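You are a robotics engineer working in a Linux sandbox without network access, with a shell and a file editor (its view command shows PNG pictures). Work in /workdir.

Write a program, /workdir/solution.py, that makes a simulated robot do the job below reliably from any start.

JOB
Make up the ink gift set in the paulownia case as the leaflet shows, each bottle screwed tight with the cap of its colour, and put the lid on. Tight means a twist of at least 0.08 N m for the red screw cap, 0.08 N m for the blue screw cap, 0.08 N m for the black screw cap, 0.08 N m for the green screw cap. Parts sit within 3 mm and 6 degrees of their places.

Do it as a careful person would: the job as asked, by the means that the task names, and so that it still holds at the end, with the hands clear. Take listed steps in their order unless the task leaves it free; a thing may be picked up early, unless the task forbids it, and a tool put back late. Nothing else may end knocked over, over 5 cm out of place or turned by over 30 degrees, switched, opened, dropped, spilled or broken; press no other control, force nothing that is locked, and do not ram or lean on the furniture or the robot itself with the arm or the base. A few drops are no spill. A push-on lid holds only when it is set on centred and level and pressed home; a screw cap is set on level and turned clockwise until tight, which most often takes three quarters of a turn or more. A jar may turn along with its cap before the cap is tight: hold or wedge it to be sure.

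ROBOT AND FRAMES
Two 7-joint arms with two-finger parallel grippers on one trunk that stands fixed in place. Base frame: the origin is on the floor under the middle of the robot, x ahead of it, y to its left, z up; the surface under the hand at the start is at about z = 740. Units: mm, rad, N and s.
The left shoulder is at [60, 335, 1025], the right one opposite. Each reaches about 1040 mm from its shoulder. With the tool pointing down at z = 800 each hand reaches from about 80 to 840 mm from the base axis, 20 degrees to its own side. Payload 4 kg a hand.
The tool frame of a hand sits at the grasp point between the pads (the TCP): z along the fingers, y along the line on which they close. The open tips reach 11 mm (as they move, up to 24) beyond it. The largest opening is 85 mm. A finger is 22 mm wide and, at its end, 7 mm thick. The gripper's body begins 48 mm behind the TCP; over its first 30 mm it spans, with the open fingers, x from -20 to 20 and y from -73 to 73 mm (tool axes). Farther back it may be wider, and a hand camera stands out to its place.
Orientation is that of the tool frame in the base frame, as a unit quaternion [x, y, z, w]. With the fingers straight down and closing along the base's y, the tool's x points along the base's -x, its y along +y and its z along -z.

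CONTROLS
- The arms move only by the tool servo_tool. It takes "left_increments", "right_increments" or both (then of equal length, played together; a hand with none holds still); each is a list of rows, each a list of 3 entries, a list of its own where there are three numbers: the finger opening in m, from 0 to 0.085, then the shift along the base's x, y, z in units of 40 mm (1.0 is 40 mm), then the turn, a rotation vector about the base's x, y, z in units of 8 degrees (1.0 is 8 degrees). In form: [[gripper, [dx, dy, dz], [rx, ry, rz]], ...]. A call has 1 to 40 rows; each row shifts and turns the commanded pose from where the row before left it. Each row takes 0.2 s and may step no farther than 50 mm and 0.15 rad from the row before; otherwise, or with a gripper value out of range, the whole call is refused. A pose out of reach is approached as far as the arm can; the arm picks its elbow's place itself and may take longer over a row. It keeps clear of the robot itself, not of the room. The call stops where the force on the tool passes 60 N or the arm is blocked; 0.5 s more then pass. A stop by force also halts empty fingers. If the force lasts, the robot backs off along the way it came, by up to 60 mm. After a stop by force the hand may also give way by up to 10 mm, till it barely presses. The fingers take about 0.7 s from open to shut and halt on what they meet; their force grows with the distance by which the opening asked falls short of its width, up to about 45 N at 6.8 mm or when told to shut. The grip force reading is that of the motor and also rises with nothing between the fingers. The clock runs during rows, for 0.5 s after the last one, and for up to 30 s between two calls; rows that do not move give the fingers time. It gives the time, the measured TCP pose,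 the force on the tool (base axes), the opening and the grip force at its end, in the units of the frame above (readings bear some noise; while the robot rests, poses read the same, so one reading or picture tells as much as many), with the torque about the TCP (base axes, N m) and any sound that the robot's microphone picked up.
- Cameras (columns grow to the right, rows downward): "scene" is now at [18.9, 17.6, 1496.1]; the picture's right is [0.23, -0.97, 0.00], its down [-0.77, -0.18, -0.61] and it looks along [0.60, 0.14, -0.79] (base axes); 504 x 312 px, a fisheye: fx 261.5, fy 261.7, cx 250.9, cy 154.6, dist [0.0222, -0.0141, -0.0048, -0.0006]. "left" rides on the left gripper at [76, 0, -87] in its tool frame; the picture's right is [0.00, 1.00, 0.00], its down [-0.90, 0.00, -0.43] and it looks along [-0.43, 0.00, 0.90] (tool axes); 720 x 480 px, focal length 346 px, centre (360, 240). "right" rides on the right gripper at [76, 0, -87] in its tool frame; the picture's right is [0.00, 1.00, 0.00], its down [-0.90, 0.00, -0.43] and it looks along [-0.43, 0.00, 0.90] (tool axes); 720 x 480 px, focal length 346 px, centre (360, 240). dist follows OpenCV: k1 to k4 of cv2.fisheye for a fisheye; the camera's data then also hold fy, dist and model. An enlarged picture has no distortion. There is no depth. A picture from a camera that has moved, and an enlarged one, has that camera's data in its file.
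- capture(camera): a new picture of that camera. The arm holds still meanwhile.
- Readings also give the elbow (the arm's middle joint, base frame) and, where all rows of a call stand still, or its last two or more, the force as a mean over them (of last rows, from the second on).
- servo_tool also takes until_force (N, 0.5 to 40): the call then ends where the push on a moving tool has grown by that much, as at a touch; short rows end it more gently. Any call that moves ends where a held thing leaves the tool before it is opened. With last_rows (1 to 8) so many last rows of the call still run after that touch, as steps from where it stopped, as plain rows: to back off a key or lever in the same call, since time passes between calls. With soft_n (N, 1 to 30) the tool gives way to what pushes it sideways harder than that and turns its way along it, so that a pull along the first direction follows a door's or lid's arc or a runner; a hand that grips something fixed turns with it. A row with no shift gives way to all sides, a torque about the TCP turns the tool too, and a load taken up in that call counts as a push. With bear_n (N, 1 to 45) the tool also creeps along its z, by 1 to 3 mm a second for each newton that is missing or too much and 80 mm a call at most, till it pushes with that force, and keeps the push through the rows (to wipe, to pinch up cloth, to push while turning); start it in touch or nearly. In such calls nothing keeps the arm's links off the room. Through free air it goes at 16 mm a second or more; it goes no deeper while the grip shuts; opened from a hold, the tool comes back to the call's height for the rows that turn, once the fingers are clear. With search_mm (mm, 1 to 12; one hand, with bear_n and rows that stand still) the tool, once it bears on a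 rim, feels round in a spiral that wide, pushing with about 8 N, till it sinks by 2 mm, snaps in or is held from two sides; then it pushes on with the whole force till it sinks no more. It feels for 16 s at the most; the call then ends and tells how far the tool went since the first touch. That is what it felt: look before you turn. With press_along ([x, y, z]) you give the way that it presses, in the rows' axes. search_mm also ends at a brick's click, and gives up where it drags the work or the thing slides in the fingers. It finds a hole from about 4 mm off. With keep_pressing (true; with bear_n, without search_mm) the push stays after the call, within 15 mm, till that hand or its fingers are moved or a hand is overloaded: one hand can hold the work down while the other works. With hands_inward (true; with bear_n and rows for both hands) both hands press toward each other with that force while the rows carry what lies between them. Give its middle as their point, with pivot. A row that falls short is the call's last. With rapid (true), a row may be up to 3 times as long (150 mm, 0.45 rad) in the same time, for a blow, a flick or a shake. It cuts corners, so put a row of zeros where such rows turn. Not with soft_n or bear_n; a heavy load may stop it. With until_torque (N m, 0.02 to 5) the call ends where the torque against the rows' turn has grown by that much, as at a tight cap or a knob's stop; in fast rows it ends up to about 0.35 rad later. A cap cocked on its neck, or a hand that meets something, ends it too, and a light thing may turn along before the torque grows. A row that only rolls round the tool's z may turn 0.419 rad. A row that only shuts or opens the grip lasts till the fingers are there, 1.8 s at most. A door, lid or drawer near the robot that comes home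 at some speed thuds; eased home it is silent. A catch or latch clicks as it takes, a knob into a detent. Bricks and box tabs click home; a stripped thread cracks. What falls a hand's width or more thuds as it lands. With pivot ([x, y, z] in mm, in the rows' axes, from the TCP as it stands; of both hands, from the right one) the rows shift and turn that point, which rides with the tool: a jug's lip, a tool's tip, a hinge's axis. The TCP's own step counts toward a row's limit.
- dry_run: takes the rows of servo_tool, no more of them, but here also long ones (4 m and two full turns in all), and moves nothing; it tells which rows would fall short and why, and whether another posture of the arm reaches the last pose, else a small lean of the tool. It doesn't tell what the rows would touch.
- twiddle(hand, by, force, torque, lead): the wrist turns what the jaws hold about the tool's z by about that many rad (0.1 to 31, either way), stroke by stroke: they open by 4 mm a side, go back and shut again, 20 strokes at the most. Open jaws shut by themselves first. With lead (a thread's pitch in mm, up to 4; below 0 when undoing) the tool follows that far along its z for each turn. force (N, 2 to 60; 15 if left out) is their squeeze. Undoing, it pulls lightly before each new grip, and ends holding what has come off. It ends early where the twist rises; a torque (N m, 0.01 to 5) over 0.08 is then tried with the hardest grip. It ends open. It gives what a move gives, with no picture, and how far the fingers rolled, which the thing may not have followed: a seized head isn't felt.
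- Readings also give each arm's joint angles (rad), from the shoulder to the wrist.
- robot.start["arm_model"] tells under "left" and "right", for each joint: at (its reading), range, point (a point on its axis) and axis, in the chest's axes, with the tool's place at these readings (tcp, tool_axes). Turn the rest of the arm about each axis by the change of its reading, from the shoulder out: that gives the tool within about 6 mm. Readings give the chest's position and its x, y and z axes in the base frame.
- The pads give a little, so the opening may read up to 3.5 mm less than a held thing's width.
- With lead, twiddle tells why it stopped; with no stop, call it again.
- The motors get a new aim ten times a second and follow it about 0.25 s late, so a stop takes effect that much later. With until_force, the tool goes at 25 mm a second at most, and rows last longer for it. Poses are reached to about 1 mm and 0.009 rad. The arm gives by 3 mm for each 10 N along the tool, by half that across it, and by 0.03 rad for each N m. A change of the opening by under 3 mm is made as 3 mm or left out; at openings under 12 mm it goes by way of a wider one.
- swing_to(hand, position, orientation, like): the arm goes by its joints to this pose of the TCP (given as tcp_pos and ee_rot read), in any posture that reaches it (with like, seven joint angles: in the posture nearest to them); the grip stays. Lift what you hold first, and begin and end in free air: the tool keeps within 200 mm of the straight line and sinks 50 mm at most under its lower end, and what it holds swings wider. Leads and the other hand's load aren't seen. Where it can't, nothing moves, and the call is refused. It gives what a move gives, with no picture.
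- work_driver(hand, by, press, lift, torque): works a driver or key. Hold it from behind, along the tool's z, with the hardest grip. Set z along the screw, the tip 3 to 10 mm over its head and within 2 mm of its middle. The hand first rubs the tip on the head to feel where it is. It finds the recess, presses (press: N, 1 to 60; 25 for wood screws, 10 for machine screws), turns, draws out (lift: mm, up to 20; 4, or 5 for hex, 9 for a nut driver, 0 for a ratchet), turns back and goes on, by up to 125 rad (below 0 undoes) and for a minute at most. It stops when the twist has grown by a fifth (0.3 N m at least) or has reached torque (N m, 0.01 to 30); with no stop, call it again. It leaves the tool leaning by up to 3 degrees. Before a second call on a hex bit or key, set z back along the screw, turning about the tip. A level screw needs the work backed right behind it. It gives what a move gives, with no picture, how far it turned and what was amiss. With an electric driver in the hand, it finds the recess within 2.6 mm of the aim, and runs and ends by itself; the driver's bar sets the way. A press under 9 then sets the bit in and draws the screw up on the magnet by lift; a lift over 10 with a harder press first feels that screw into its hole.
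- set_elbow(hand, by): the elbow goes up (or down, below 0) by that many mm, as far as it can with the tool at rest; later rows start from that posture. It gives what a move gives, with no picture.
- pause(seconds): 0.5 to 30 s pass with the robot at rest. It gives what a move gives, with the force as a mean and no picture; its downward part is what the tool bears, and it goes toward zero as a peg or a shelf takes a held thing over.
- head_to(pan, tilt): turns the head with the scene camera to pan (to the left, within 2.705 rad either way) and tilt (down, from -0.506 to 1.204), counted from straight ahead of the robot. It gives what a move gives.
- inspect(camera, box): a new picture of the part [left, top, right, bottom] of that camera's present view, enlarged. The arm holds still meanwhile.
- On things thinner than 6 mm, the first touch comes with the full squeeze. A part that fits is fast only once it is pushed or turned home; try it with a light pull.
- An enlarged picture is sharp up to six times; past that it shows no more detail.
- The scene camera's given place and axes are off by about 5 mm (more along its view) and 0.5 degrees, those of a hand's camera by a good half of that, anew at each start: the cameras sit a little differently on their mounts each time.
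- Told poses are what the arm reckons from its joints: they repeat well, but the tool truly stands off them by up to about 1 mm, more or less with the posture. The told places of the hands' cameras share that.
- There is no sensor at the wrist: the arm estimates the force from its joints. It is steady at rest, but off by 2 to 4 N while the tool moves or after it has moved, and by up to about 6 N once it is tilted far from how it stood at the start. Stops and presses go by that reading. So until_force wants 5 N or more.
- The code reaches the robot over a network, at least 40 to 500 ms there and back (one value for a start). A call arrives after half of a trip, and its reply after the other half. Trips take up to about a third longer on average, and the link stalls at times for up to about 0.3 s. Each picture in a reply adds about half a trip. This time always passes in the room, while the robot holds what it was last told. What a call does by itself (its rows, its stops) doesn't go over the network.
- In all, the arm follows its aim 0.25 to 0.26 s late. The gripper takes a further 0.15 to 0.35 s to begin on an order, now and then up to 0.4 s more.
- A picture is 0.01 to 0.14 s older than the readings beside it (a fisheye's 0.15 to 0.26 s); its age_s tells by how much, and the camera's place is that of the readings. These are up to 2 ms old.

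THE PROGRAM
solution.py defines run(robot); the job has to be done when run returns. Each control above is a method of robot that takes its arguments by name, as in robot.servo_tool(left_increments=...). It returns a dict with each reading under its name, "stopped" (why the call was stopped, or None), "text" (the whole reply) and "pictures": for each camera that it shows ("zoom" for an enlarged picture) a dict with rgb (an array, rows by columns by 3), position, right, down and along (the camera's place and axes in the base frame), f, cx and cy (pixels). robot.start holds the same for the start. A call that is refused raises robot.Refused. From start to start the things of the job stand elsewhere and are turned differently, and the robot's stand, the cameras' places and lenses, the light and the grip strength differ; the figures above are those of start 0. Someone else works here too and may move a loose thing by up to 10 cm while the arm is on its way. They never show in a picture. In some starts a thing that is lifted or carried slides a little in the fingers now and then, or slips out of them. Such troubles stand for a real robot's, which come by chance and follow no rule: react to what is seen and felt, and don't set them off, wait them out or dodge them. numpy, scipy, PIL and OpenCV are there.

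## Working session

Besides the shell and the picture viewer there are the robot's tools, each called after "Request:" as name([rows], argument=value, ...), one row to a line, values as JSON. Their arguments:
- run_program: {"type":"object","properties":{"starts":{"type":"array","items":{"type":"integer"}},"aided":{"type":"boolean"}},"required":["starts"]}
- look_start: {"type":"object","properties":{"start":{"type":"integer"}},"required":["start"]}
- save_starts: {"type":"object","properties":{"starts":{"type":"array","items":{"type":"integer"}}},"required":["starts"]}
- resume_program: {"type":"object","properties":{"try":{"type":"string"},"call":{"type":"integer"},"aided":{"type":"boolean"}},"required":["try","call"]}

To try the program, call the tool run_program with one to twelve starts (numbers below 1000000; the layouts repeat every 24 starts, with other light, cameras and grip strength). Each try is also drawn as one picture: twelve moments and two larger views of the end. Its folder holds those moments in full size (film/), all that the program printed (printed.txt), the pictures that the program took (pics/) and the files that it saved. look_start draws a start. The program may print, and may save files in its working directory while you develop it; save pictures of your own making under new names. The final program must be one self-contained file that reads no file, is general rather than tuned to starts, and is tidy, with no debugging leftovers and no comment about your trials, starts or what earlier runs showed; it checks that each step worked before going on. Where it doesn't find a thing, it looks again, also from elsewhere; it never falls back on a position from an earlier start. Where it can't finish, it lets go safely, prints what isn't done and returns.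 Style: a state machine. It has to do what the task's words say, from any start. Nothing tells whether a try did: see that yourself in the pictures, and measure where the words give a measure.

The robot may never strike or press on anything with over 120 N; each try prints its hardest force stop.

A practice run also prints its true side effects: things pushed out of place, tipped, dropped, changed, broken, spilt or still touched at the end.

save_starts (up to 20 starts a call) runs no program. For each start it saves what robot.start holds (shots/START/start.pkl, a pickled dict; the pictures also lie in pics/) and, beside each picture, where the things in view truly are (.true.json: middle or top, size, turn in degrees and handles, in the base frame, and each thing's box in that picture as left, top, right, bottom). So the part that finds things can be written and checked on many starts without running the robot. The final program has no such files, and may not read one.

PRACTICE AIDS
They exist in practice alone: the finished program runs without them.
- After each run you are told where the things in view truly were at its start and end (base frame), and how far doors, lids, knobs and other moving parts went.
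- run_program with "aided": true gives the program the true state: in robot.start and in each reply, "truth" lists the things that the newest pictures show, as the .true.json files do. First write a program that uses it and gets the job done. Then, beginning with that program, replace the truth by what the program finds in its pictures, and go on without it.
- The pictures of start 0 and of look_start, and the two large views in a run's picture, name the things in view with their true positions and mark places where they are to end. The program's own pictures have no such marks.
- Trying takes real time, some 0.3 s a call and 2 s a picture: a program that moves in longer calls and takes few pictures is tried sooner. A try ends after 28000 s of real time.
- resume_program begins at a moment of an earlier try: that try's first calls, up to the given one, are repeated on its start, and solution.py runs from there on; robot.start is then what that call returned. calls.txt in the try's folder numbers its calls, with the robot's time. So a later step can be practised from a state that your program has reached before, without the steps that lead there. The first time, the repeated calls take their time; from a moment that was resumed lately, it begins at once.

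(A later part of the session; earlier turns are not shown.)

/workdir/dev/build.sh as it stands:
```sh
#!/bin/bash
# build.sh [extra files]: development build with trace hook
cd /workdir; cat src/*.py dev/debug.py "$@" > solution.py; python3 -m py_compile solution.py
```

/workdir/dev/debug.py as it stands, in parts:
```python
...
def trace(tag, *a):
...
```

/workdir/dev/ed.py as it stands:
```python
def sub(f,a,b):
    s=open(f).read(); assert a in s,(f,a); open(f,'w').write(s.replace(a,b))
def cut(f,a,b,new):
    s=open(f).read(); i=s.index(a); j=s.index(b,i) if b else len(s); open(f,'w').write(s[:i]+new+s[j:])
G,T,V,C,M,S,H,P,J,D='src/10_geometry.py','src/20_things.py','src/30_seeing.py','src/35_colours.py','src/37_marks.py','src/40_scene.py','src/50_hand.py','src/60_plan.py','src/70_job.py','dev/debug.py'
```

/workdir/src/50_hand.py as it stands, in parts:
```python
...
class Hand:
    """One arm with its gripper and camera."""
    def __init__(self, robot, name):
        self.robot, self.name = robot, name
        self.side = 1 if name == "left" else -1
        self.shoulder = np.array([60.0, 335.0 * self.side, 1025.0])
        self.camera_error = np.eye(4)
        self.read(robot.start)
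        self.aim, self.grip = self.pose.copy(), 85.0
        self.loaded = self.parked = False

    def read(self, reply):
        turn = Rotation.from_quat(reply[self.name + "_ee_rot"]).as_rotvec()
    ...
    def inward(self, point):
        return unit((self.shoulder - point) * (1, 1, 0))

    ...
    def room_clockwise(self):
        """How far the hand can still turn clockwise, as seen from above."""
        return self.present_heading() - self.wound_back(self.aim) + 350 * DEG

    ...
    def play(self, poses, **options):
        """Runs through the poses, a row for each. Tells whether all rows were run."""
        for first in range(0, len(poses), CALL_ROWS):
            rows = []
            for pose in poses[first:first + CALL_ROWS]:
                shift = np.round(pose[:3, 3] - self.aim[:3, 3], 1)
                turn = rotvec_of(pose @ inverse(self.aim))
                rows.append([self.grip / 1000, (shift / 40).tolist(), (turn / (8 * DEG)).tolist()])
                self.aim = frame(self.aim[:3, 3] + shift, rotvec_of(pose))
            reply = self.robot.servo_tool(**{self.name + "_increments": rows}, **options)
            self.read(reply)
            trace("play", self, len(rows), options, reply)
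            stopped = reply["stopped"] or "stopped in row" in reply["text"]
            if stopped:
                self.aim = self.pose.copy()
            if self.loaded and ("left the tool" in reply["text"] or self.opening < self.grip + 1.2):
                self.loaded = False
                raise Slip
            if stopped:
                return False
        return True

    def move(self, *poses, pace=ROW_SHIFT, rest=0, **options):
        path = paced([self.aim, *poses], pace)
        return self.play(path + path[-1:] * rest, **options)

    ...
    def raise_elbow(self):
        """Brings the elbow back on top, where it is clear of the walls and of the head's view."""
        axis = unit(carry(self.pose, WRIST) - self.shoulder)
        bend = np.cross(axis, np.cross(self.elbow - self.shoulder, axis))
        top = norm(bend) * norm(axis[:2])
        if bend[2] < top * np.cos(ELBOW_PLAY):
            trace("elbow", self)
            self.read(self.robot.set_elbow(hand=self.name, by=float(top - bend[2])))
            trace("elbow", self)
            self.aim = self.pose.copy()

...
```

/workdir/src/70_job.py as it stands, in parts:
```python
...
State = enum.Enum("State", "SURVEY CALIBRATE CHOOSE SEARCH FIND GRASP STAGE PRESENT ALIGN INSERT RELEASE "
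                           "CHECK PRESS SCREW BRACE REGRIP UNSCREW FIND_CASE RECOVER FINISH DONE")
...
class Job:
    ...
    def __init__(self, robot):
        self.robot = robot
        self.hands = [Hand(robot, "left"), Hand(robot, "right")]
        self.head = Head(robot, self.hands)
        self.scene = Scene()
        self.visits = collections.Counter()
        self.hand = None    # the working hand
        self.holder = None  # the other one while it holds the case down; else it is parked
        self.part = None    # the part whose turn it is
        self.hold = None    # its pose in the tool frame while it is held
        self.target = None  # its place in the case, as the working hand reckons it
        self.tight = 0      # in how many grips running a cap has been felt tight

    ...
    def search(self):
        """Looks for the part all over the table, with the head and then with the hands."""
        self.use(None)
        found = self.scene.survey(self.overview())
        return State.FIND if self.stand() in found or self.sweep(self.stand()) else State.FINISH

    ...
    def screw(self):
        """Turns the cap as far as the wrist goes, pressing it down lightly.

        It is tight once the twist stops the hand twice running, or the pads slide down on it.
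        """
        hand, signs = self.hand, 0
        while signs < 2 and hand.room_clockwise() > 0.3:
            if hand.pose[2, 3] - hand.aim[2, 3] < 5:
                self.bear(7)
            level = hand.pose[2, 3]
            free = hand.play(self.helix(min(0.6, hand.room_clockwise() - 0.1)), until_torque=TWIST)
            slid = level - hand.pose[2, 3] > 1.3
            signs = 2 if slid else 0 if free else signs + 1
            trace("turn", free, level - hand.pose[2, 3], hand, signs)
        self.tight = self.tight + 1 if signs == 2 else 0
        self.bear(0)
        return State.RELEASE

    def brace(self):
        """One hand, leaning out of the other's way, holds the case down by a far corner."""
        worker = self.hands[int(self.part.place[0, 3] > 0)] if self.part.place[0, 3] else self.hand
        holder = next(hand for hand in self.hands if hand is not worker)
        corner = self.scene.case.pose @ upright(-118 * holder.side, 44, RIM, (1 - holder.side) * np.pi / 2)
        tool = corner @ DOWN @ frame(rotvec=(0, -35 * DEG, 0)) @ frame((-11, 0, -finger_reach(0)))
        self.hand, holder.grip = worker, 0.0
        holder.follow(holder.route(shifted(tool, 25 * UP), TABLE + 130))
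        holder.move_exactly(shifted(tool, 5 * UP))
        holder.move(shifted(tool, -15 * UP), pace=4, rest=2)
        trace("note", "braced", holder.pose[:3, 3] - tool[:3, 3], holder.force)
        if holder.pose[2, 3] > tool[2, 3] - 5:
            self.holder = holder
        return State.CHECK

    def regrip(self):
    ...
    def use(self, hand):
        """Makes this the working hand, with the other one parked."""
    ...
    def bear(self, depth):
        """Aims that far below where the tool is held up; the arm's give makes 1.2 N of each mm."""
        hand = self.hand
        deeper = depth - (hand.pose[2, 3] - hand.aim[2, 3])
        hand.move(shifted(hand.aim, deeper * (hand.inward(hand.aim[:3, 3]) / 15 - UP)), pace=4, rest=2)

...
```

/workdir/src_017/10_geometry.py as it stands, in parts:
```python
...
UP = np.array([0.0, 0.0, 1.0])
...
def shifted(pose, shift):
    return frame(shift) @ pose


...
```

View /workdir/runs/018_start14/film.png

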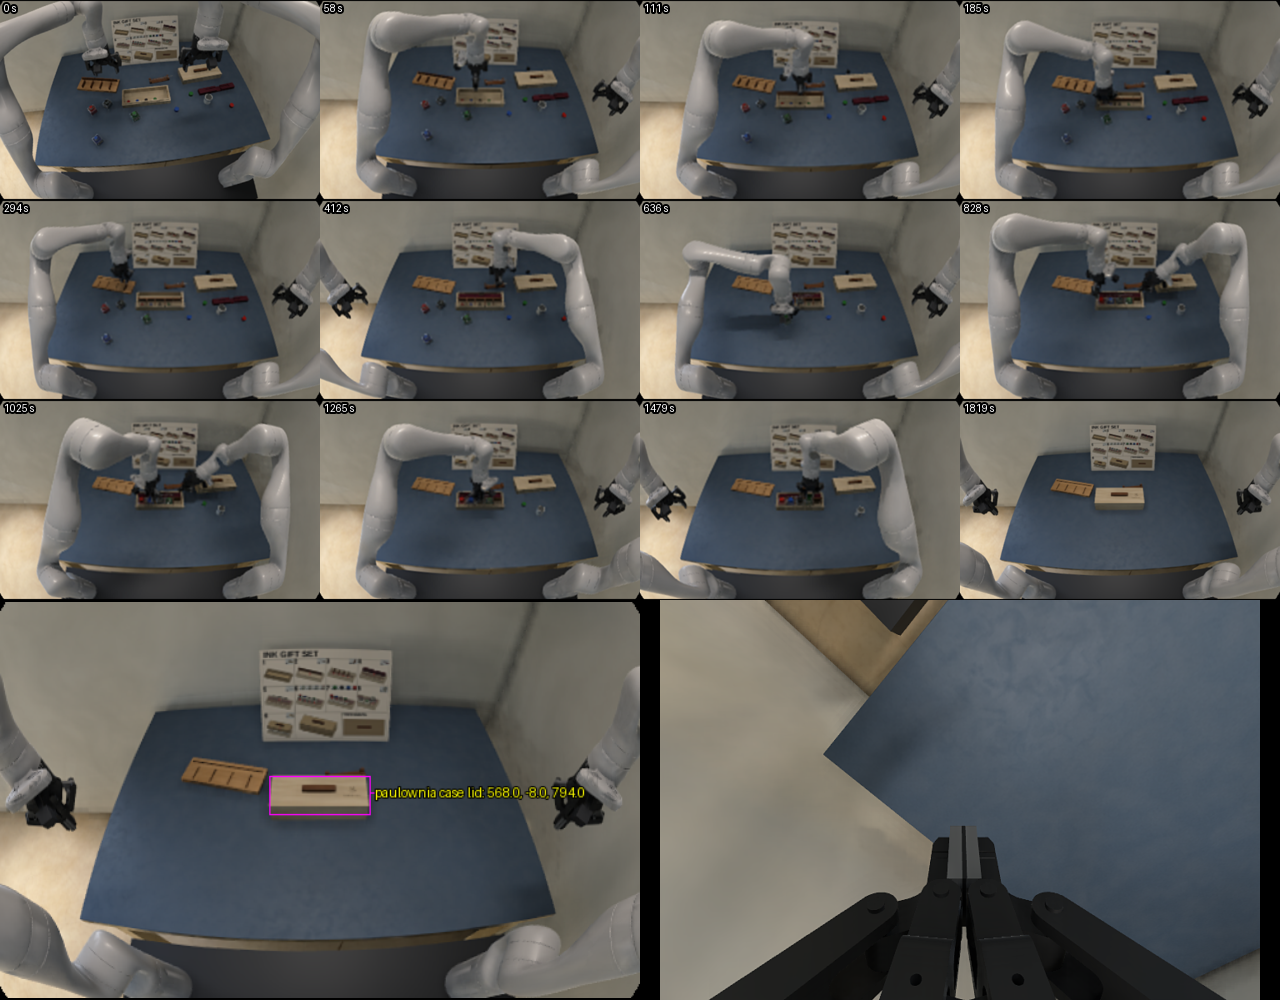

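```bash
cd /workdir && python3 - <<'E'
exec(open('dev/ed.py').read())
sub(J,'''        hand, signs = self.hand, 0
        while signs < 2 and hand.room_clockwise() > 0.3:
            if hand.pose[2, 3] - hand.aim[2, 3] < 5:
                self.bear(7)
            level = hand.pose[2, 3]
''','''        hand, signs = self.hand, 0
        self.bear(7)
        axis = (hand.aim @ self.hold)[:2, 3]
        while signs < 2 and hand.room_clockwise() > 0.3:
            depth = hand.pose[2, 3] - hand.aim[2, 3]
            if depth < 5:
                hand.move(shifted(hand.aim, np.r_[axis - (hand.aim @ self.hold)[:2, 3], depth - 7]), pace=4, rest=2)
            level = hand.pose[2, 3]
''')
sub(J,'''        holder.move(shifted(tool, -15 * UP), pace=4, rest=2)
        trace("note", "braced", holder.pose[:3, 3] - tool[:3, 3], holder.force)
        if holder.pose[2, 3] > tool[2, 3] - 5:
            self.holder = holder
        return State.CHECK
''','''        holder.move(shifted(tool, -6 * UP + holder.inward(tool[:3, 3])), pace=4)
        holder.play([holder.aim] * 5, bear_n=14, press_along=[0, 0, -1], keep_pressing=True)
        trace("note", "braced", holder.pose[:3, 3] - tool[:3, 3], holder.force)
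        self.holder = holder
        if abs(holder.pose[2, 3] - tool[2, 3]) > 5:
            self.use(worker)
        return State.CHECK
''')
sub(J,'''        self.holder = None
        for other in sorted(''','''        if self.holder:
            holder, self.holder = self.holder, None
            holder.move(shifted(holder.aim, 45 * UP), pace=12, rest=2)
            holder.aim = holder.pose.copy()
        for other in sorted(''')
sub(H,"by=float(top - bend[2])","by=float(top - bend[2] + 15)")
sub(H,'''            reply = self.robot.servo_tool(**{self.name + "_increments": rows}, **options)
            self.read(reply)
            trace("play", self, len(rows), options, reply)
            stopped = reply["stopped"] or "stopped in row" in reply["text"]
            if stopped:
                self.aim = self.pose.copy()
''','''            reply = self.robot.servo_tool(**{self.name + "_increments": rows}, **options)
            trace("play", self, len(rows), options, reply)
            stopped = reply["stopped"] or "stopped in row" in reply["text"]
            for hand in (self, self.other):
                hand.read(reply)
                if stopped:
                    hand.aim = hand.pose.copy()
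''')
sub(H,'''        self.loaded = self.parked = False
''','''        self.loaded = self.parked = False
        self.other = None
''')
sub(J,'''        self.hands = [Hand(robot, "left"), Hand(robot, "right")]
''','''        self.hands = left, right = Hand(robot, "left"), Hand(robot, "right")
        left.other, right.other = right, left
''')
sub(J,"        holder = next(hand for hand in self.hands if hand is not worker)\n","        holder = worker.other\n")
E
dev/build.sh
```

```text
(no output)
```

Request:
run_program(starts=[8,9,10,11,12,15,17,19,20,21,22,23], aided=true)

```text
start 8: the program ran to its end; ended at 1686 s after 1016 calls; force stops 0; side effects: none; picture: runs/019_start8/film.png
truly, at the start (base frame, mm): long divider middle [713.0, 358.0, 763.0], turned -90.0 degrees; short divider middle [669.0, 388.0, 763.0], turned 0.0 degrees; short divider middle [669.0, 328.0, 763.0], turned 0.0 degrees; short divider middle [669.0, 268.0, 763.0], turned 0.0 degrees; square red ink bottle middle [513.0, 409.0, 765.0], turned -21.0 degrees; square blue ink bottle middle [647.0, 159.0, 765.0], turned 122.0 degrees; square black ink bottle middle [534.0, 239.0, 765.0], turned -59.0 degrees; square green ink bottle middle [514.0, 489.0, 765.0], turned 163.0 degrees; porcelain rinse cup middle [391.0, -98.0, 764.0], turned -63.0 degrees; flocked pen bed middle [562.0, -297.0, 752.0], turned 2.0 degrees; gift glass pen middle [645.0, 13.0, 757.0], turned -80.0 degrees; paulownia case lid middle [842.0, -313.0, 766.0], turned 146.0 degrees; red screw cap middle [475.0, -199.0, 748.0], turned 108.0 degrees; blue screw cap middle [705.0, -76.0, 748.0], turned -115.0 degrees; black screw cap middle [777.0, -54.0, 748.0], turned -53.0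 degrees; green screw cap middle [647.0, -150.0, 748.0], turned -122.0 degrees
truly, at the end (base frame, mm): paulownia case lid middle [554.0, -1.0, 794.0], turned -91.0 degrees
The gift set is made up.

start 9: the program ran to its end; ended at 2492 s after 1151 calls; force stops 0; side effects: none; picture: runs/019_start9/film.png
truly, at the start (base frame, mm): long divider middle [735.0, 384.0, 763.0], turned -92.0 degrees; short divider middle [695.0, 476.0, 763.0], turned -2.0 degrees; short divider middle [693.0, 416.0, 763.0], turned -2.0 degrees; short divider middle [690.0, 356.0, 763.0], turned -2.0 degrees; short divider middle [688.0, 296.0, 763.0], turned -2.0 degrees; square red ink bottle middle [670.0, 199.0, 765.0], turned 38.0 degrees; square blue ink bottle middle [560.0, 394.0, 765.0], turned -8.0 degrees; square black ink bottle middle [554.0, 528.0, 765.0], turned -62.0 degrees; square green ink bottle middle [560.0, 333.0, 765.0], turned -2.0 degrees; porcelain rinse cup middle [754.0, 38.0, 764.0], turned -35.0 degrees; flocked pen bed middle [326.0, -296.0, 752.0], turned 127.0 degrees; gift glass pen middle [667.0, 33.0, 757.0], turned -105.0 degrees; paulownia case lid middle [732.0, -317.0, 766.0], turned -107.0 degrees; red screw cap middle [444.0, -301.0, 748.0], turned 46.0 degrees; blue screw cap middle [686.0, -78.0, 748.0], turned -30.0 degrees; black screw cap middle [453.0, 21.0, 748.0], turned -157.0 degrees
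truly, at the end (base frame, mm): long divider middle [570.0, 103.0, 760.0], turned -90.0 degrees; short divider middle [544.0, 176.0, 760.0], turned 0.0 degrees; short divider middle [545.0, 127.0, 760.0], turned 1.0 degrees; short divider middle [545.0, 79.0, 760.0], turned 0.0 degrees; short divider middle [546.0, 29.0, 760.0], turned 0.0 degrees; square red ink bottle middle [545.0, 200.0, 770.0], turned -90.0 degrees; square blue ink bottle middle [545.0, 151.0, 770.0], turned -89.0 degrees; square black ink bottle middle [545.0, 102.0, 770.0], turned -90.0 degrees; square green ink bottle middle [546.0, 55.0, 770.0], turned -90.0 degrees; porcelain rinse cup middle [546.0, 5.0, 769.0], turned 160.0 degrees; flocked pen bed middle [590.0, 103.0, 757.0], turned -90.0 degrees; gift glass pen middle [590.0, 101.0, 767.0], turned -90.0 degrees; paulownia case lid middle [565.0, 102.0, 794.0], turned -89.0 degrees; red screw cap middle [545.0, 200.0, 791.0], turned -119.0 degrees; blue screw cap middle [545.0, 151.0, 791.0], turned 166.0 degrees; black screw cap middle [545.0, 102.0, 791.0], turned 23.0 degrees
The gift set is made up.

start 10: the program ran to its end; ended at 1849 s after 1108 calls; force stops 0; side effects: none; picture: runs/019_start10/film.png
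truly, at the start (base frame, mm): long divider middle [711.0, 406.0, 763.0], turned -89.0 degrees; short divider middle [665.0, 495.0, 763.0], turned 1.0 degrees; short divider middle [666.0, 435.0, 763.0], turned 1.0 degrees; short divider middle [667.0, 375.0, 763.0], turned 1.0 degrees; short divider middle [668.0, 315.0, 763.0], turned 1.0 degrees; square red ink bottle middle [647.0, 180.0, 765.0], turned -166.0 degrees; square blue ink bottle middle [729.0, 195.0, 765.0], turned 10.0 degrees; square black ink bottle middle [516.0, 408.0, 765.0], turned 81.0 degrees; square green ink bottle middle [382.0, 435.0, 765.0], turned 177.0 degrees; porcelain rinse cup middle [435.0, -16.0, 764.0], turned -102.0 degrees; flocked pen bed middle [499.0, -354.0, 752.0], turned -100.0 degrees; gift glass pen middle [678.0, 70.0, 757.0], turned -125.0 degrees; paulownia case lid middle [781.0, -262.0, 766.0], turned -94.0 degrees; red screw cap middle [601.0, -161.0, 748.0], turned -11.0 degrees; blue screw cap middle [482.0, -175.0, 748.0], turned 107.0 degrees; black screw cap middle [682.0, -49.0, 748.0], turned -3.0 degrees
truly, at the end (base frame, mm): long divider middle [562.0, 58.0, 760.0], turned -97.0 degrees; short divider middle [541.0, 85.0, 760.0], turned -7.0 degrees; short divider middle [534.0, 37.0, 760.0], turned -7.0 degrees; short divider middle [527.0, -12.0, 760.0], turned -7.0 degrees; square blue ink bottle middle [543.0, 109.0, 770.0], turned -98.0 degrees; square black ink bottle middle [537.0, 61.0, 770.0], turned -99.0 degrees; square green ink bottle middle [531.0, 13.0, 770.0], turned -97.0 degrees; porcelain rinse cup middle [524.0, -37.0, 769.0], turned 78.0 degrees; flocked pen bed middle [581.0, 54.0, 757.0], turned -97.0 degrees; gift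 glass pen middle [581.0, 54.0, 767.0], turned -98.0 degrees; paulownia case lid middle [557.0, 57.0, 794.0], turned -97.0 degrees; blue screw cap middle [543.0, 109.0, 791.0], turned -64.0 degrees; black screw cap middle [537.0, 61.0, 791.0], turned -174.0 degrees; green screw cap middle [531.0, 13.0, 791.0], turned -79.0 degrees
The gift set is made up.

start 11: the program ran to its end; ended at 2064 s after 1073 calls; force stops 0; side effects: none; picture: runs/019_start11/film.png
truly, at the start (base frame, mm): long divider middle [735.0, 372.0, 763.0], turned -101.0 degrees; short divider middle [709.0, 468.0, 763.0], turned -11.0 degrees; short divider middle [697.0, 409.0, 763.0], turned -11.0 degrees; short divider middle [686.0, 351.0, 763.0], turned -11.0 degrees; short divider middle [674.0, 292.0, 763.0], turned -11.0 degrees; square red ink bottle middle [593.0, 568.0, 765.0], turned 50.0 degrees; square blue ink bottle middle [348.0, 193.0, 765.0], turned -140.0 degrees; square black ink bottle middle [842.0, 401.0, 765.0], turned 94.0 degrees; square green ink bottle middle [485.0, 444.0, 765.0], turned 110.0 degrees; porcelain rinse cup middle [493.0, -245.0, 764.0], turned -121.0 degrees; flocked pen bed middle [571.0, -280.0, 752.0], turned -84.0 degrees; gift glass pen middle [677.0, 108.0, 757.0], turned -91.0 degrees; paulownia case lid middle [682.0, -275.0, 766.0], turned 96.0 degrees; red screw cap middle [452.0, -39.0, 748.0], turned 120.0 degrees; blue screw cap middle [507.0, 270.0, 748.0], turned 75.0 degrees; black screw cap middle [491.0, -373.0, 748.0], turned 120.0 degrees
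truly, at the end (base frame, mm): long divider middle [576.0, 105.0, 760.0], turned -90.0 degrees; short divider middle [551.0, 178.0, 760.0], turned 0.0 degrees; short divider middle [551.0, 129.0, 760.0], turned 0.0 degrees; short divider middle [551.0, 80.0, 760.0], turned 0.0 degrees; short divider middle [551.0, 31.0, 760.0], turned 1.0 degrees; square red ink bottle middle [552.0, 203.0, 770.0], turned -91.0 degrees; square blue ink bottle middle [552.0, 154.0, 770.0], turned -90.0 degrees; square black ink bottle middle [552.0, 106.0, 770.0], turned -90.0 degrees; square green ink bottle middle [552.0, 56.0, 770.0], turned -90.0 degrees; flocked pen bed middle [597.0, 104.0, 757.0], turned -90.0 degrees; gift glass pen middle [597.0, 104.0, 767.0], turned -90.0 degrees; paulownia case lid middle [571.0, 104.0, 794.0], turned -90.0 degrees; red screw cap middle [552.0, 203.0, 791.0], turned -47.0 degrees; blue screw cap middle [552.0, 154.0, 791.0], turned -179.0 degrees
The gift set is made up.

start 12: the program ran to its end; ended at 269 s after 141 calls; force stops 0; side effects: none; picture: runs/019_start12/film.png
truly, at the start (base frame, mm): long divider middle [737.0, 438.0, 763.0], turned -87.0 degrees; short divider middle [689.0, 525.0, 763.0], turned 3.0 degrees; short divider middle [694.0, 406.0, 763.0], turned 3.0 degrees; short divider middle [697.0, 346.0, 763.0], turned 3.0 degrees; square red ink bottle middle [772.0, 140.0, 765.0], turned -135.0 degrees; square blue ink bottle middle [573.0, 379.0, 765.0], turned 33.0 degrees; square black ink bottle middle [576.0, 276.0, 765.0], turned 55.0 degrees; square green ink bottle middle [546.0, 584.0, 765.0], turned -51.0 degrees; porcelain rinse cup middle [335.0, -321.0, 764.0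], turned -98.0 degrees; flocked pen bed middle [566.0, -211.0, 752.0], turned -63.0 degrees; gift glass pen middle [663.0, 88.0, 757.0], turned -84.0 degrees; paulownia case lid middle [720.0, -213.0, 766.0], turned 91.0 degrees; red screw cap middle [454.0, -43.0, 748.0], turned -52.0 degrees; blue screw cap middle [806.0, -200.0, 748.0], turned 100.0 degrees; black screw cap middle [438.0, 96.0, 748.0], turned -93.0 degrees; green screw cap middle [730.0, 62.0, 748.0], turned 54.0 degrees
truly, at the end (base frame, mm): long divider middle [555.0, 100.0, 760.0], turned -90.0 degrees; short divider middle [444.0, 244.0, 742.0], turned -108.0 degrees; short divider middle [691.0, 466.0, 763.0], turned 3.0 degrees; short divider middle [694.0, 406.0, 763.0], turned 3.0 degrees; short divider middle [697.0, 346.0, 763.0], turned 3.0 degrees; square red ink bottle middle [772.0, 140.0, 765.0], turned -135.0 degrees; square blue ink bottle middle [573.0, 379.0, 765.0], turned 33.0 degrees; square black ink bottle middle [576.0, 276.0, 765.0], turned 55.0 degrees; square green ink bottle middle [546.0, 584.0, 765.0], turned -51.0 degrees; porcelain rinse cup middle [335.0, -321.0, 764.0], turned -98.0 degrees; flocked pen bed middle [566.0, -211.0, 752.0], turned -63.0 degrees; gift glass pen middle [663.0, 88.0, 757.0], turned -84.0 degrees; paulownia case lid middle [720.0, -213.0, 766.0], turned 91.0 degrees; red screw cap middle [454.0, -43.0, 748.0], turned -52.0 degrees; black screw cap middle [438.0, 96.0, 748.0], turned -93.0 degrees; green screw cap middle [730.0, 62.0, 748.0], turned 54.0 degrees
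Giving up: FIND keeps failing.
Not done: short divider 1, short divider 2, short divider 3, short divider 4, pen bed, pen, red bottle, blue bottle, black bottle, green bottle, red cap, blue cap, black cap, green cap, cup, lid

start 15: the program ran to its end; ended at 1914 s after 1135 calls; force stops 0; side effects: none; picture: runs/019_start15/film.png
truly, at the start (base frame, mm): long divider middle [720.0, 259.0, 763.0], turned -81.0 degrees; short divider middle [663.0, 341.0, 763.0], turned 9.0 degrees; short divider middle [681.0, 223.0, 763.0], turned 9.0 degrees; short divider middle [690.0, 163.0, 763.0], turned 9.0 degrees; square red ink bottle middle [811.0, 287.0, 765.0], turned 151.0 degrees; square blue ink bottle middle [668.0, 12.0, 765.0], turned 174.0 degrees; square black ink bottle middle [582.0, 209.0, 765.0], turned -77.0 degrees; square green ink bottle middle [448.0, 213.0, 765.0], turned 120.0 degrees; porcelain rinse cup middle [396.0, -195.0, 764.0], turned -27.0 degrees; flocked pen bed middle [603.0, -460.0, 752.0], turned 85.0 degrees; gift glass pen middle [701.0, -146.0, 757.0], turned -65.0 degrees; paulownia case lid middle [787.0, -515.0, 766.0], turned 47.0 degrees; red screw cap middle [698.0, -258.0, 748.0], turned -18.0 degrees; blue screw cap middle [497.0, -380.0, 748.0], turned -58.0 degrees; black screw cap middle [526.0, -503.0, 748.0], turned 29.0 degrees; green screw cap middle [558.0, -294.0, 748.0], turned -51.0 degrees
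truly, at the end (base frame, mm): long divider middle [571.0, 30.0, 760.0], turned -85.0 degrees; short divider middle [541.0, 101.0, 760.0], turned 5.0 degrees; short divider middle [545.0, 52.0, 760.0], turned 5.0 degrees; short divider middle [548.0, 4.0, 760.0], turned 5.0 degrees; short divider middle [552.0, -45.0, 760.0], turned 5.0 degrees; square red ink bottle middle [539.0, 125.0, 770.0], turned -85.0 degrees; square blue ink bottle middle [542.0, 78.0, 770.0], turned -85.0 degrees; square black ink bottle middle [547.0, 28.0, 770.0], turned -86.0 degrees; square green ink bottle middle [551.0, -20.0, 770.0], turned -85.0 degrees; porcelain rinse cup middle [556.0, -71.0, 769.0], turned -177.0 degrees; flocked pen bed middle [591.0, 31.0, 757.0], turned -86.0 degrees; gift glass pen middle [590.0, 30.0, 767.0], turned -86.0 degrees; paulownia case lid middle [370.0, 61.0, 766.0], turned 47.0 degrees; red screw cap middle [539.0, 125.0, 791.0], turned -164.0 degrees; blue screw cap middle [542.0, 78.0, 791.0], turned 171.0 degrees; black screw cap middle [547.0, 28.0, 791.0], turned -88.0 degrees
Giving up: FIND_CASE keeps failing.
Not done: lid

start 17: the program ran to its end; ended at 1751 s after 1019 calls; force stops 0; side effects: none; picture: runs/019_start17/film.png
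truly, at the start (base frame, mm): long divider middle [741.0, 236.0, 763.0], turned -90.0 degrees; short divider middle [696.0, 326.0, 763.0], turned 0.0 degrees; short divider middle [696.0, 266.0, 763.0], turned 0.0 degrees; short divider middle [697.0, 206.0, 763.0], turned 0.0 degrees; short divider middle [697.0, 146.0, 763.0], turned 0.0 degrees; square red ink bottle middle [609.0, 483.0, 765.0], turned -22.0 degrees; square blue ink bottle middle [406.0, 310.0, 765.0], turned -168.0 degrees; square black ink bottle middle [543.0, 361.0, 765.0], turned 133.0 degrees; square green ink bottle middle [545.0, 214.0, 765.0], turned -69.0 degrees; porcelain rinse cup middle [740.0, -33.0, 764.0], turned 127.0 degrees; flocked pen bed middle [594.0, -339.0, 752.0], turned -91.0 degrees; gift glass pen middle [646.0, -32.0, 757.0], turned -101.0 degrees; paulownia case lid middle [704.0, -320.0, 766.0], turned 90.0 degrees; red screw cap middle [439.0, -167.0, 748.0], turned 129.0 degrees; blue screw cap middle [503.0, -300.0, 748.0], turned -20.0 degrees; black screw cap middle [386.0, -327.0, 748.0], turned 7.0 degrees
truly, at the end (base frame, mm): long divider middle [563.0, 2.0, 760.0], turned -92.0 degrees; short divider middle [540.0, 76.0, 760.0], turned -2.0 degrees; short divider middle [538.0, 27.0, 760.0], turned -2.0 degrees; short divider middle [537.0, -22.0, 760.0], turned -2.0 degrees; short divider middle [535.0, -72.0, 760.0], turned -2.0 degrees; square red ink bottle middle [542.0, 100.0, 770.0], turned -91.0 degrees; square blue ink bottle middle [539.0, 51.0, 770.0], turned -93.0 degrees; square black ink bottle middle [539.0, 3.0, 770.0], turned -91.0 degrees; square green ink bottle middle [536.0, -46.0, 770.0], turned -92.0 degrees; flocked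 pen bed middle [583.0, 0.0, 757.0], turned -92.0 degrees; gift glass pen middle [583.0, -3.0, 767.0], turned -91.0 degrees; paulownia case lid middle [558.0, 1.0, 794.0], turned -92.0 degrees; red screw cap middle [542.0, 100.0, 791.0], turned -35.0 degrees; blue screw cap middle [539.0, 51.0, 791.0], turned -172.0 degrees
The gift set is made up.

start 19: the program ran to its end; ended at 2045 s after 1124 calls; force stops 0; side effects: none; picture: runs/019_start19/film.png
truly, at the start (base frame, mm): long divider middle [786.0, 321.0, 763.0], turned -91.0 degrees; short divider middle [744.0, 412.0, 763.0], turned -1.0 degrees; short divider middle [742.0, 292.0, 763.0], turned -1.0 degrees; short divider middle [741.0, 232.0, 763.0], turned -1.0 degrees; square red ink bottle middle [376.0, 437.0, 765.0], turned 26.0 degrees; square blue ink bottle middle [754.0, 124.0, 765.0], turned -86.0 degrees; square black ink bottle middle [555.0, 360.0, 765.0], turned 129.0 degrees; square green ink bottle middle [650.0, 238.0, 765.0], turned -13.0 degrees; porcelain rinse cup middle [545.0, -273.0, 764.0], turned 46.0 degrees; flocked pen bed middle [412.0, -168.0, 752.0], turned -96.0 degrees; gift glass pen middle [705.0, -68.0, 757.0], turned -102.0 degrees; paulownia case lid middle [747.0, -386.0, 766.0], turned -156.0 degrees; red screw cap middle [435.0, -336.0, 748.0], turned -52.0 degrees; blue screw cap middle [771.0, -119.0, 748.0], turned -16.0 degrees; black screw cap middle [669.0, -240.0, 748.0], turned 178.0 degrees; green screw cap middle [740.0, -199.0, 748.0], turned 92.0 degrees
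truly, at the end (base frame, mm): long divider middle [617.0, 3.0, 760.0], turned -92.0 degrees; short divider middle [595.0, 77.0, 760.0], turned -2.0 degrees; short divider middle [593.0, 28.0, 760.0], turned -2.0 degrees; short divider middle [592.0, -20.0, 760.0], turned -2.0 degrees; short divider middle [590.0, -70.0, 760.0], turned -2.0 degrees; square red ink bottle middle [597.0, 101.0, 770.0], turned -92.0 degrees; square blue ink bottle middle [595.0, 52.0, 770.0], turned -92.0 degrees; square black ink bottle middle [593.0, 4.0, 770.0], turned -91.0 degrees; square green ink bottle middle [592.0, -44.0, 770.0], turned -92.0 degrees; flocked pen bed middle [638.0, 2.0, 757.0], turned -92.0 degrees; gift glass pen middle [637.0, 1.0, 767.0], turned -92.0 degrees; paulownia case lid middle [612.0, 2.0, 794.0], turned -92.0 degrees; red screw cap middle [597.0, 101.0, 791.0], turned 157.0 degrees; blue screw cap middle [595.0, 52.0, 791.0], turned 150.0 degrees
The gift set is made up.

start 20: the program ran to its end; ended at 2138 s after 1098 calls; force stops 0; side effects: none; picture: runs/019_start20/film.png
truly, at the start (base frame, mm): long divider middle [674.0, 340.0, 763.0], turned -82.0 degrees; short divider middle [618.0, 423.0, 763.0], turned 8.0 degrees; short divider middle [626.0, 364.0, 763.0], turned 8.0 degrees; short divider middle [634.0, 304.0, 763.0], turned 8.0 degrees; short divider middle [642.0, 245.0, 763.0], turned 8.0 degrees; square red ink bottle middle [780.0, 260.0, 765.0], turned -25.0 degrees; square blue ink bottle middle [448.0, 170.0, 765.0], turned -29.0 degrees; square black ink bottle middle [731.0, 120.0, 765.0], turned 87.0 degrees; square green ink bottle middle [433.0, 333.0, 765.0], turned 106.0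 degrees; porcelain rinse cup middle [423.0, -181.0, 764.0], turned 103.0 degrees; flocked pen bed middle [524.0, -310.0, 752.0], turned -80.0 degrees; gift glass pen middle [692.0, 5.0, 757.0], turned -120.0 degrees; paulownia case lid middle [674.0, -286.0, 766.0], turned 90.0 degrees; red screw cap middle [436.0, 41.0, 748.0], turned 144.0 degrees; blue screw cap middle [441.0, -22.0, 748.0], turned 5.0 degrees; black screw cap middle [398.0, -84.0, 748.0], turned 17.0 degrees
truly, at the end (base frame, mm): long divider middle [570.0, 3.0, 760.0], turned -92.0 degrees; short divider middle [547.0, 77.0, 760.0], turned -2.0 degrees; short divider middle [547.0, 29.0, 760.0], turned -2.0 degrees; short divider middle [544.0, -20.0, 760.0], turned -2.0 degrees; short divider middle [543.0, -70.0, 760.0], turned -1.0 degrees; square red ink bottle middle [548.0, 101.0, 770.0], turned -91.0 degrees; square blue ink bottle middle [547.0, 53.0, 770.0], turned -91.0 degrees; square black ink bottle middle [546.0, 4.0, 770.0], turned -93.0 degrees; square green ink bottle middle [544.0, -44.0, 770.0], turned -92.0 degrees; porcelain rinse cup middle [542.0, -93.0, 769.0], turned -62.0 degrees; flocked pen bed middle [590.0, 2.0, 757.0], turned -92.0 degrees; gift glass pen middle [591.0, 1.0, 767.0], turned -92.0 degrees; paulownia case lid middle [565.0, 3.0, 794.0], turned -92.0 degrees; red screw cap middle [548.0, 101.0, 791.0], turned -38.0 degrees; blue screw cap middle [547.0, 53.0, 791.0], turned -175.0 degrees; black screw cap middle [546.0, 4.0, 791.0], turned -163.0 degrees
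The gift set is made up.

start 21: the program ran to its end; ended at 1664 s after 1014 calls; force stops 0; side effects: none; picture: runs/019_start21/film.png
truly, at the start (base frame, mm): long divider middle [709.0, 285.0, 763.0], turned -83.0 degrees; short divider middle [654.0, 369.0, 763.0], turned 7.0 degrees; short divider middle [661.0, 309.0, 763.0], turned 7.0 degrees; short divider middle [668.0, 250.0, 763.0], turned 7.0 degrees; short divider middle [676.0, 190.0, 763.0], turned 7.0 degrees; square red ink bottle middle [451.0, -105.0, 765.0], turned -16.0 degrees; square blue ink bottle middle [324.0, 306.0, 765.0], turned 35.0 degrees; square black ink bottle middle [434.0, 40.0, 765.0], turned 122.0 degrees; square green ink bottle middle [353.0, 121.0, 765.0], turned 170.0 degrees; porcelain rinse cup middle [277.0, -279.0, 764.0], turned 116.0 degrees; flocked pen bed middle [586.0, -353.0, 752.0], turned -84.0 degrees; gift glass pen middle [709.0, 2.0, 757.0], turned -80.0 degrees; paulownia case lid middle [688.0, -290.0, 766.0], turned -90.0 degrees; red screw cap middle [487.0, -352.0, 748.0], turned 12.0 degrees; blue screw cap middle [342.0, -185.0, 748.0], turned 116.0 degrees; black screw cap middle [469.0, -402.0, 748.0], turned 93.0 degrees
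truly, at the end (base frame, mm): long divider middle [560.0, 0.0, 760.0], turned -90.0 degrees; short divider middle [535.0, 74.0, 760.0], turned -1.0 degrees; short divider middle [535.0, 25.0, 760.0], turned -1.0 degrees; short divider middle [535.0, -24.0, 760.0], turned -1.0 degrees; short divider middle [534.0, -74.0, 760.0], turned -1.0 degrees; square red ink bottle middle [535.0, 98.0, 770.0], turned -92.0 degrees; square blue ink bottle middle [535.0, 49.0, 770.0], turned -92.0 degrees; square black ink bottle middle [535.0, 0.0, 770.0], turned -92.0 degrees; square green ink bottle middle [535.0, -48.0, 770.0], turned -91.0 degrees; flocked pen bed middle [579.0, 0.0, 757.0], turned -90.0 degrees; gift glass pen middle [579.0, 0.0, 767.0], turned -90.0 degrees; paulownia case lid middle [555.0, 0.0, 794.0], turned -90.0 degrees; red screw cap middle [535.0, 98.0, 791.0], turned -110.0 degrees; blue screw cap middle [535.0, 49.0, 791.0], turned -67.0 degrees
The gift set is made up.

start 22: the program ran to its end; ended at 698 s after 362 calls; force stops 0; side effects: none; picture: runs/019_start22/film.png
truly, at the start (base frame, mm): long divider middle [802.0, 197.0, 763.0], turned -91.0 degrees; short divider middle [760.0, 288.0, 763.0], turned -1.0 degrees; short divider middle [759.0, 228.0, 763.0], turned -1.0 degrees; short divider middle [758.0, 168.0, 763.0], turned -1.0 degrees; short divider middle [757.0, 108.0, 763.0], turned -1.0 degrees; square red ink bottle middle [537.0, 275.0, 765.0], turned -106.0 degrees; square blue ink bottle middle [676.0, 448.0, 765.0], turned -85.0 degrees; square black ink bottle middle [434.0, 77.0, 765.0], turned 111.0 degrees; square green ink bottle middle [440.0, 253.0, 765.0], turned -82.0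 degrees; porcelain rinse cup middle [662.0, -184.0, 764.0], turned -55.0 degrees; flocked pen bed middle [552.0, -280.0, 752.0], turned -94.0 degrees; gift glass pen middle [700.0, -42.0, 757.0], turned -107.0 degrees; paulownia case lid middle [798.0, -396.0, 766.0], turned -106.0 degrees; red screw cap middle [474.0, -351.0, 748.0], turned -175.0 degrees; blue screw cap middle [444.0, -221.0, 748.0], turned 131.0 degrees; black screw cap middle [622.0, -461.0, 748.0], turned -112.0 degrees
truly, at the end (base frame, mm): long divider middle [609.0, -1.0, 760.0], turned -89.0 degrees; short divider middle [583.0, 73.0, 760.0], turned 0.0 degrees; short divider middle [584.0, 24.0, 760.0], turned 0.0 degrees; short divider middle [585.0, -26.0, 760.0], turned 1.0 degrees; short divider middle [585.0, -74.0, 760.0], turned 1.0 degrees; square red ink bottle middle [537.0, 275.0, 765.0], turned -106.0 degrees; square blue ink bottle middle [676.0, 448.0, 765.0], turned -85.0 degrees; square black ink bottle middle [434.0, 77.0, 765.0], turned 111.0 degrees; square green ink bottle middle [440.0, 253.0, 765.0], turned -82.0 degrees; porcelain rinse cup middle [662.0, -184.0, 764.0], turned -55.0 degrees; flocked pen bed middle [583.0, -189.0, 775.0], turned -103.0 degrees; gift glass pen middle [700.0, -42.0, 757.0], turned -107.0 degrees; paulownia case lid middle [798.0, -396.0, 766.0], turned -106.0 degrees; red screw cap middle [474.0, -351.0, 748.0], turned -175.0 degrees; blue screw cap middle [444.0, -221.0, 748.0], turned 131.0 degrees; black screw cap middle [622.0, -461.0, 748.0], turned -112.0 degrees
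Giving up: FIND keeps failing.
Not done: pen bed, pen, red bottle, blue bottle, black bottle, green bottle, red cap, blue cap, black cap, green cap, cup, lid

start 23: the program ran to its end; ended at 1744 s after 1069 calls; force stops 0; side effects: none; picture: runs/019_start23/film.png
truly, at the start (base frame, mm): long divider middle [708.0, 314.0, 763.0], turned -115.0 degrees; short divider middle [706.0, 414.0, 763.0], turned -25.0 degrees; short divider middle [681.0, 360.0, 763.0], turned -25.0 degrees; short divider middle [655.0, 305.0, 763.0], turned -25.0 degrees; short divider middle [630.0, 251.0, 763.0], turned -25.0 degrees; square red ink bottle middle [484.0, 208.0, 765.0], turned 151.0 degrees; square blue ink bottle middle [478.0, -65.0, 765.0], turned 144.0 degrees; square black ink bottle middle [441.0, 358.0, 765.0], turned -119.0 degrees; square green ink bottle middle [455.0, 105.0, 765.0], turned 143.0 degrees; porcelain rinse cup middle [794.0, -80.0, 764.0], turned 32.0 degrees; flocked pen bed middle [633.0, -457.0, 752.0], turned -73.0 degrees; gift glass pen middle [707.0, 35.0, 757.0], turned -98.0 degrees; paulownia case lid middle [756.0, -360.0, 766.0], turned -91.0 degrees; red screw cap middle [702.0, -142.0, 748.0], turned 170.0 degrees; blue screw cap middle [409.0, -89.0, 748.0], turned -130.0 degrees; black screw cap middle [536.0, -218.0, 748.0], turned -91.0 degrees
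truly, at the end (base frame, mm): long divider middle [624.0, -46.0, 760.0], turned -89.0 degrees; short divider middle [597.0, 27.0, 760.0], turned 1.0 degrees; short divider middle [598.0, -22.0, 760.0], turned 1.0 degrees; short divider middle [599.0, -71.0, 760.0], turned 1.0 degrees; short divider middle [600.0, -120.0, 760.0], turned 2.0 degrees; square red ink bottle middle [597.0, 51.0, 770.0], turned -89.0 degrees; square blue ink bottle middle [598.0, 2.0, 770.0], turned -89.0 degrees; square black ink bottle middle [599.0, -46.0, 770.0], turned -88.0 degrees; square green ink bottle middle [599.0, -95.0, 770.0], turned -89.0 degrees; porcelain rinse cup middle [600.0, -145.0, 769.0], turned -162.0 degrees; flocked pen bed middle [643.0, -46.0, 757.0], turned -89.0 degrees; gift glass pen middle [643.0, -50.0, 767.0], turned -1.0 degrees; paulownia case lid middle [618.0, -47.0, 794.0], turned -89.0 degrees; red screw cap middle [597.0, 51.0, 791.0], turned 4.0 degrees; blue screw cap middle [598.0, 2.0, 791.0], turned 50.0 degrees; black screw cap middle [599.0, -46.0, 791.0], turned 90.0 degrees
The gift set is made up.
```

```bash
cd /workdir && cat > dev/sum.sh <<'E'
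#!/bin/bash
# sum.sh RUNPREFIX: unusual events of each run
for r in /workdir/runs/$1*; do echo "#### $(basename $r)"; python3 - $r/log.txt <<'P'
import sys,re,collections
L=open(sys.argv[1]).read().split('\n'); part=''; C=collections.defaultdict(collections.Counter); wide=''
for l in L:
    m=re.match(r'== (\w+) (.*) ?call (\d+)',l)
    if m: part=m[2].strip(); C[part][m[1]]+=1; st=m[1]+'@'+m[3]; continue
    if 'wiggled' in l: C[part]['wig']+=1
    if 'WIDE' in l: wide=l
    if re.search('SLIP|TRUTH|INTERR|NOT TAKEN|Trace|Error|heard|thud|crack|falls? short|fell short|blocked|   case ',l): print(' ',part,st,l.strip()[-170:])
    m=re.match(r'\s+anchor \[(\S+) (\S+) \S+ \S+ \S+ (\S+)\]',l)
    if m and (abs(float(m[1]))>3.5 or abs(float(m[2]))>3.5 or abs(float(m[3]))>2): print(' ',part,st,l.strip())
N=dict(CHOOSE=2,FIND=1,GRASP=1,PRESENT=1,ALIGN=1,INSERT=1,RELEASE=9,CHECK=1,SURVEY=1,CALIBRATE=1,FINISH=1,SCREW=4,REGRIP=3,BRACE=1,wig=1)
out=[]
for p,c in C.items():
    n=dict(N,FIND=1+c['STAGE'],GRASP=1+c['STAGE'],CHECK=5 if 'cap' in p else 1,PRESS=p=='lid')
    x=['%s%d'%(k.lower(),v) for k,v in c.items() if v>n.get(k,0)]
    if x: out.append(p+': '+' '.join(x))
print('  ',' | '.join(out),wide)
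P
done
E
chmod +x dev/sum.sh; dev/sum.sh 019
```

```text
#### 019_start10
  black cap CHECK@811 anchor [-5.92 1.00 -0.88 -0.03 -0.04 -2.69] 0.89 d347
  lid PRESENT@1067 anchor [3.87 -0.77 -0.01 -0.01 -0.01 -0.15] 0.87 d431
  lid ALIGN@1072 anchor [-5.03 1.06 -0.15 -0.01 0.01 0.08] 0.88 d436
   short divider 1: wig2 | black cap: screw5 check6 regrip4 | lid: stage1 
#### 019_start11
   black bottle: stage1 | green cap: stage1 screw5 check6 regrip4 | lid: wig2 
#### 019_start12
  short divider 1 RECOVER@99 SLIP [439.6 173.6 817.9 0.75 0.90 -84.3]
  short divider 1 RECOVER@99 TRUTH short divider [444.0, 244.0, 742.0] -108.00 90
  short divider 1 RECOVER@99 TRUTH short divider [691.0, 466.0, 763.0] 3.00 0
  short divider 1 RECOVER@99 TRUTH short divider [694.0, 406.0, 763.0] 3.00 0
  short divider 1 RECOVER@99 TRUTH short divider [697.0, 346.0, 763.0] 3.00 0
   short divider 1: find11 grasp10 recover1 
#### 019_start15
  lid PRESENT@1019 anchor [6.91 4.70 0.63 -0.01 0.01 1.58] 0.61 d421
  lid INSERT@1029 anchor [0.31 3.97 -0.47 -0.00 0.02 0.08] 0.81 d446
  lid INSERT@1029 anchor [4.47 -1.26 0.35 0.00 0.00 0.04] 0.76 d451
  lid INSERT@1029 anchor [4.43 3.00 -0.72 -0.01 0.16 0.43] 0.73 d471
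  lid INSERT@1029 anchor [1.85 4.18 -1.45 0.01 -0.03 -0.08] 0.70 d481
  lid FIND_CASE@1096 case [-2.10 -0.11 -0.02 -0.00 0.00 0.53] 0.53
  lid FIND_CASE@1099 case [-2.14 -0.06 -0.06 -0.01 0.00 0.56] 0.53
  lid FIND_CASE@1102 case [-2.07 -0.10 -0.02 -0.01 -0.00 0.53] 0.51
  lid FIND_CASE@1105 case [-2.21 -0.15 0.00 -0.01 0.00 0.54] 0.52
  lid FIND_CASE@1108 case [-6.80 -0.17 0.04 -0.01 -0.00 0.58] 0.53
  lid FIND_CASE@1111 case [-2.17 -0.08 -0.08 -0.01 0.00 0.53] 0.51
  lid FIND_CASE@1114 case [-2.14 -0.05 -0.04 -0.01 0.00 0.56] 0.53
  lid FIND_CASE@1117 case [-2.10 -0.07 -0.08 -0.01 0.00 0.53] 0.53
  lid FIND_CASE@1120 case [-2.05 -0.09 -0.07 -0.01 0.00 0.52] 0.52
  lid FIND_CASE@1123 case [-2.12 -0.07 -0.08 -0.01 0.00 0.53] 0.51
   red bottle: stage1 | lid: stage1 present2 wig6 find_case11    WIDE [-1.0, 569.0, 1366.0] [38.0, -326.1, 1445.0]
#### 019_start17
   cup: stage1 
#### 019_start19
  red cap CHECK@588 anchor [4.23 -0.10 0.29 -0.07 -0.01 -0.96] 0.99 d289
   blue bottle: stage1 | blue cap: stage1    WIDE [32.0, 339.0, 1444.9] [-9.9, -529.0, 1389.0]
#### 019_start20
  pen bed CHECK@239 anchor [3.67 0.25 -0.74 0.02 -0.06 -0.03] 0.96 d121
  green cap GRASP@859 NOT TAKEN 17.60 [-1.30 -1.70 -0.50] [-5.48 -5.08 34.0 -0.92 -0.00 -3.78]
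   red bottle: stage1 | green cap: find2 grasp2    WIDE [32.0, 339.0, 1444.9] [-9.1, -537.1, 1385.1]
#### 019_start21
       WIDE [37.0, 329.1, 1445.0] [318.1, -538.8, 1283.8]
#### 019_start22
  pen bed RECOVER@269 SLIP [596.4 -116.8 815.1 -0.27 -0.14 -91.3]
  pen bed RECOVER@269 TRUTH flocked pen bed [583.0, -189.0, 775.0] -103.00 12
   long divider: find2 search1 | pen bed: find11 grasp2 recover1 search8 
#### 019_start23
  blue bottle RECOVER@338 SLIP [520.8 -39.3 814.9 -0.10 -0.05 -2.26]
  blue bottle RECOVER@338 TRUTH square blue ink bottle [517.0, -75.0, 765.0] 168.00 0
  black bottle RECOVER@388 SLIP [456.4 317.3 816.3 0.39 -0.03 162.1]
  black bottle RECOVER@388 TRUTH square black ink bottle [445.0, 345.0, 765.0] -121.00 0
  green bottle RECOVER@437 SLIP [470.1 82.4 816.0 0.34 0.42 158.1]
  green bottle RECOVER@437 TRUTH square green ink bottle [448.0, 102.0, 765.0] 148.00 0
   short divider 1: wig3 | short divider 4: wig2 | blue bottle: find2 grasp2 present2 recover1 | black bottle: find2 grasp2 present2 recover1 | green bottle: find2 grasp2 present2 recover1 | cup: stage1 
#### 019_start8
   black cap: stage1 | lid: stage1    WIDE [37.9, 328.0, 1445.1] [6.0, -596.1, 1345.9]
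#### 019_start9
   red cap: stage1 | cup: find8 search6 stage1 
```

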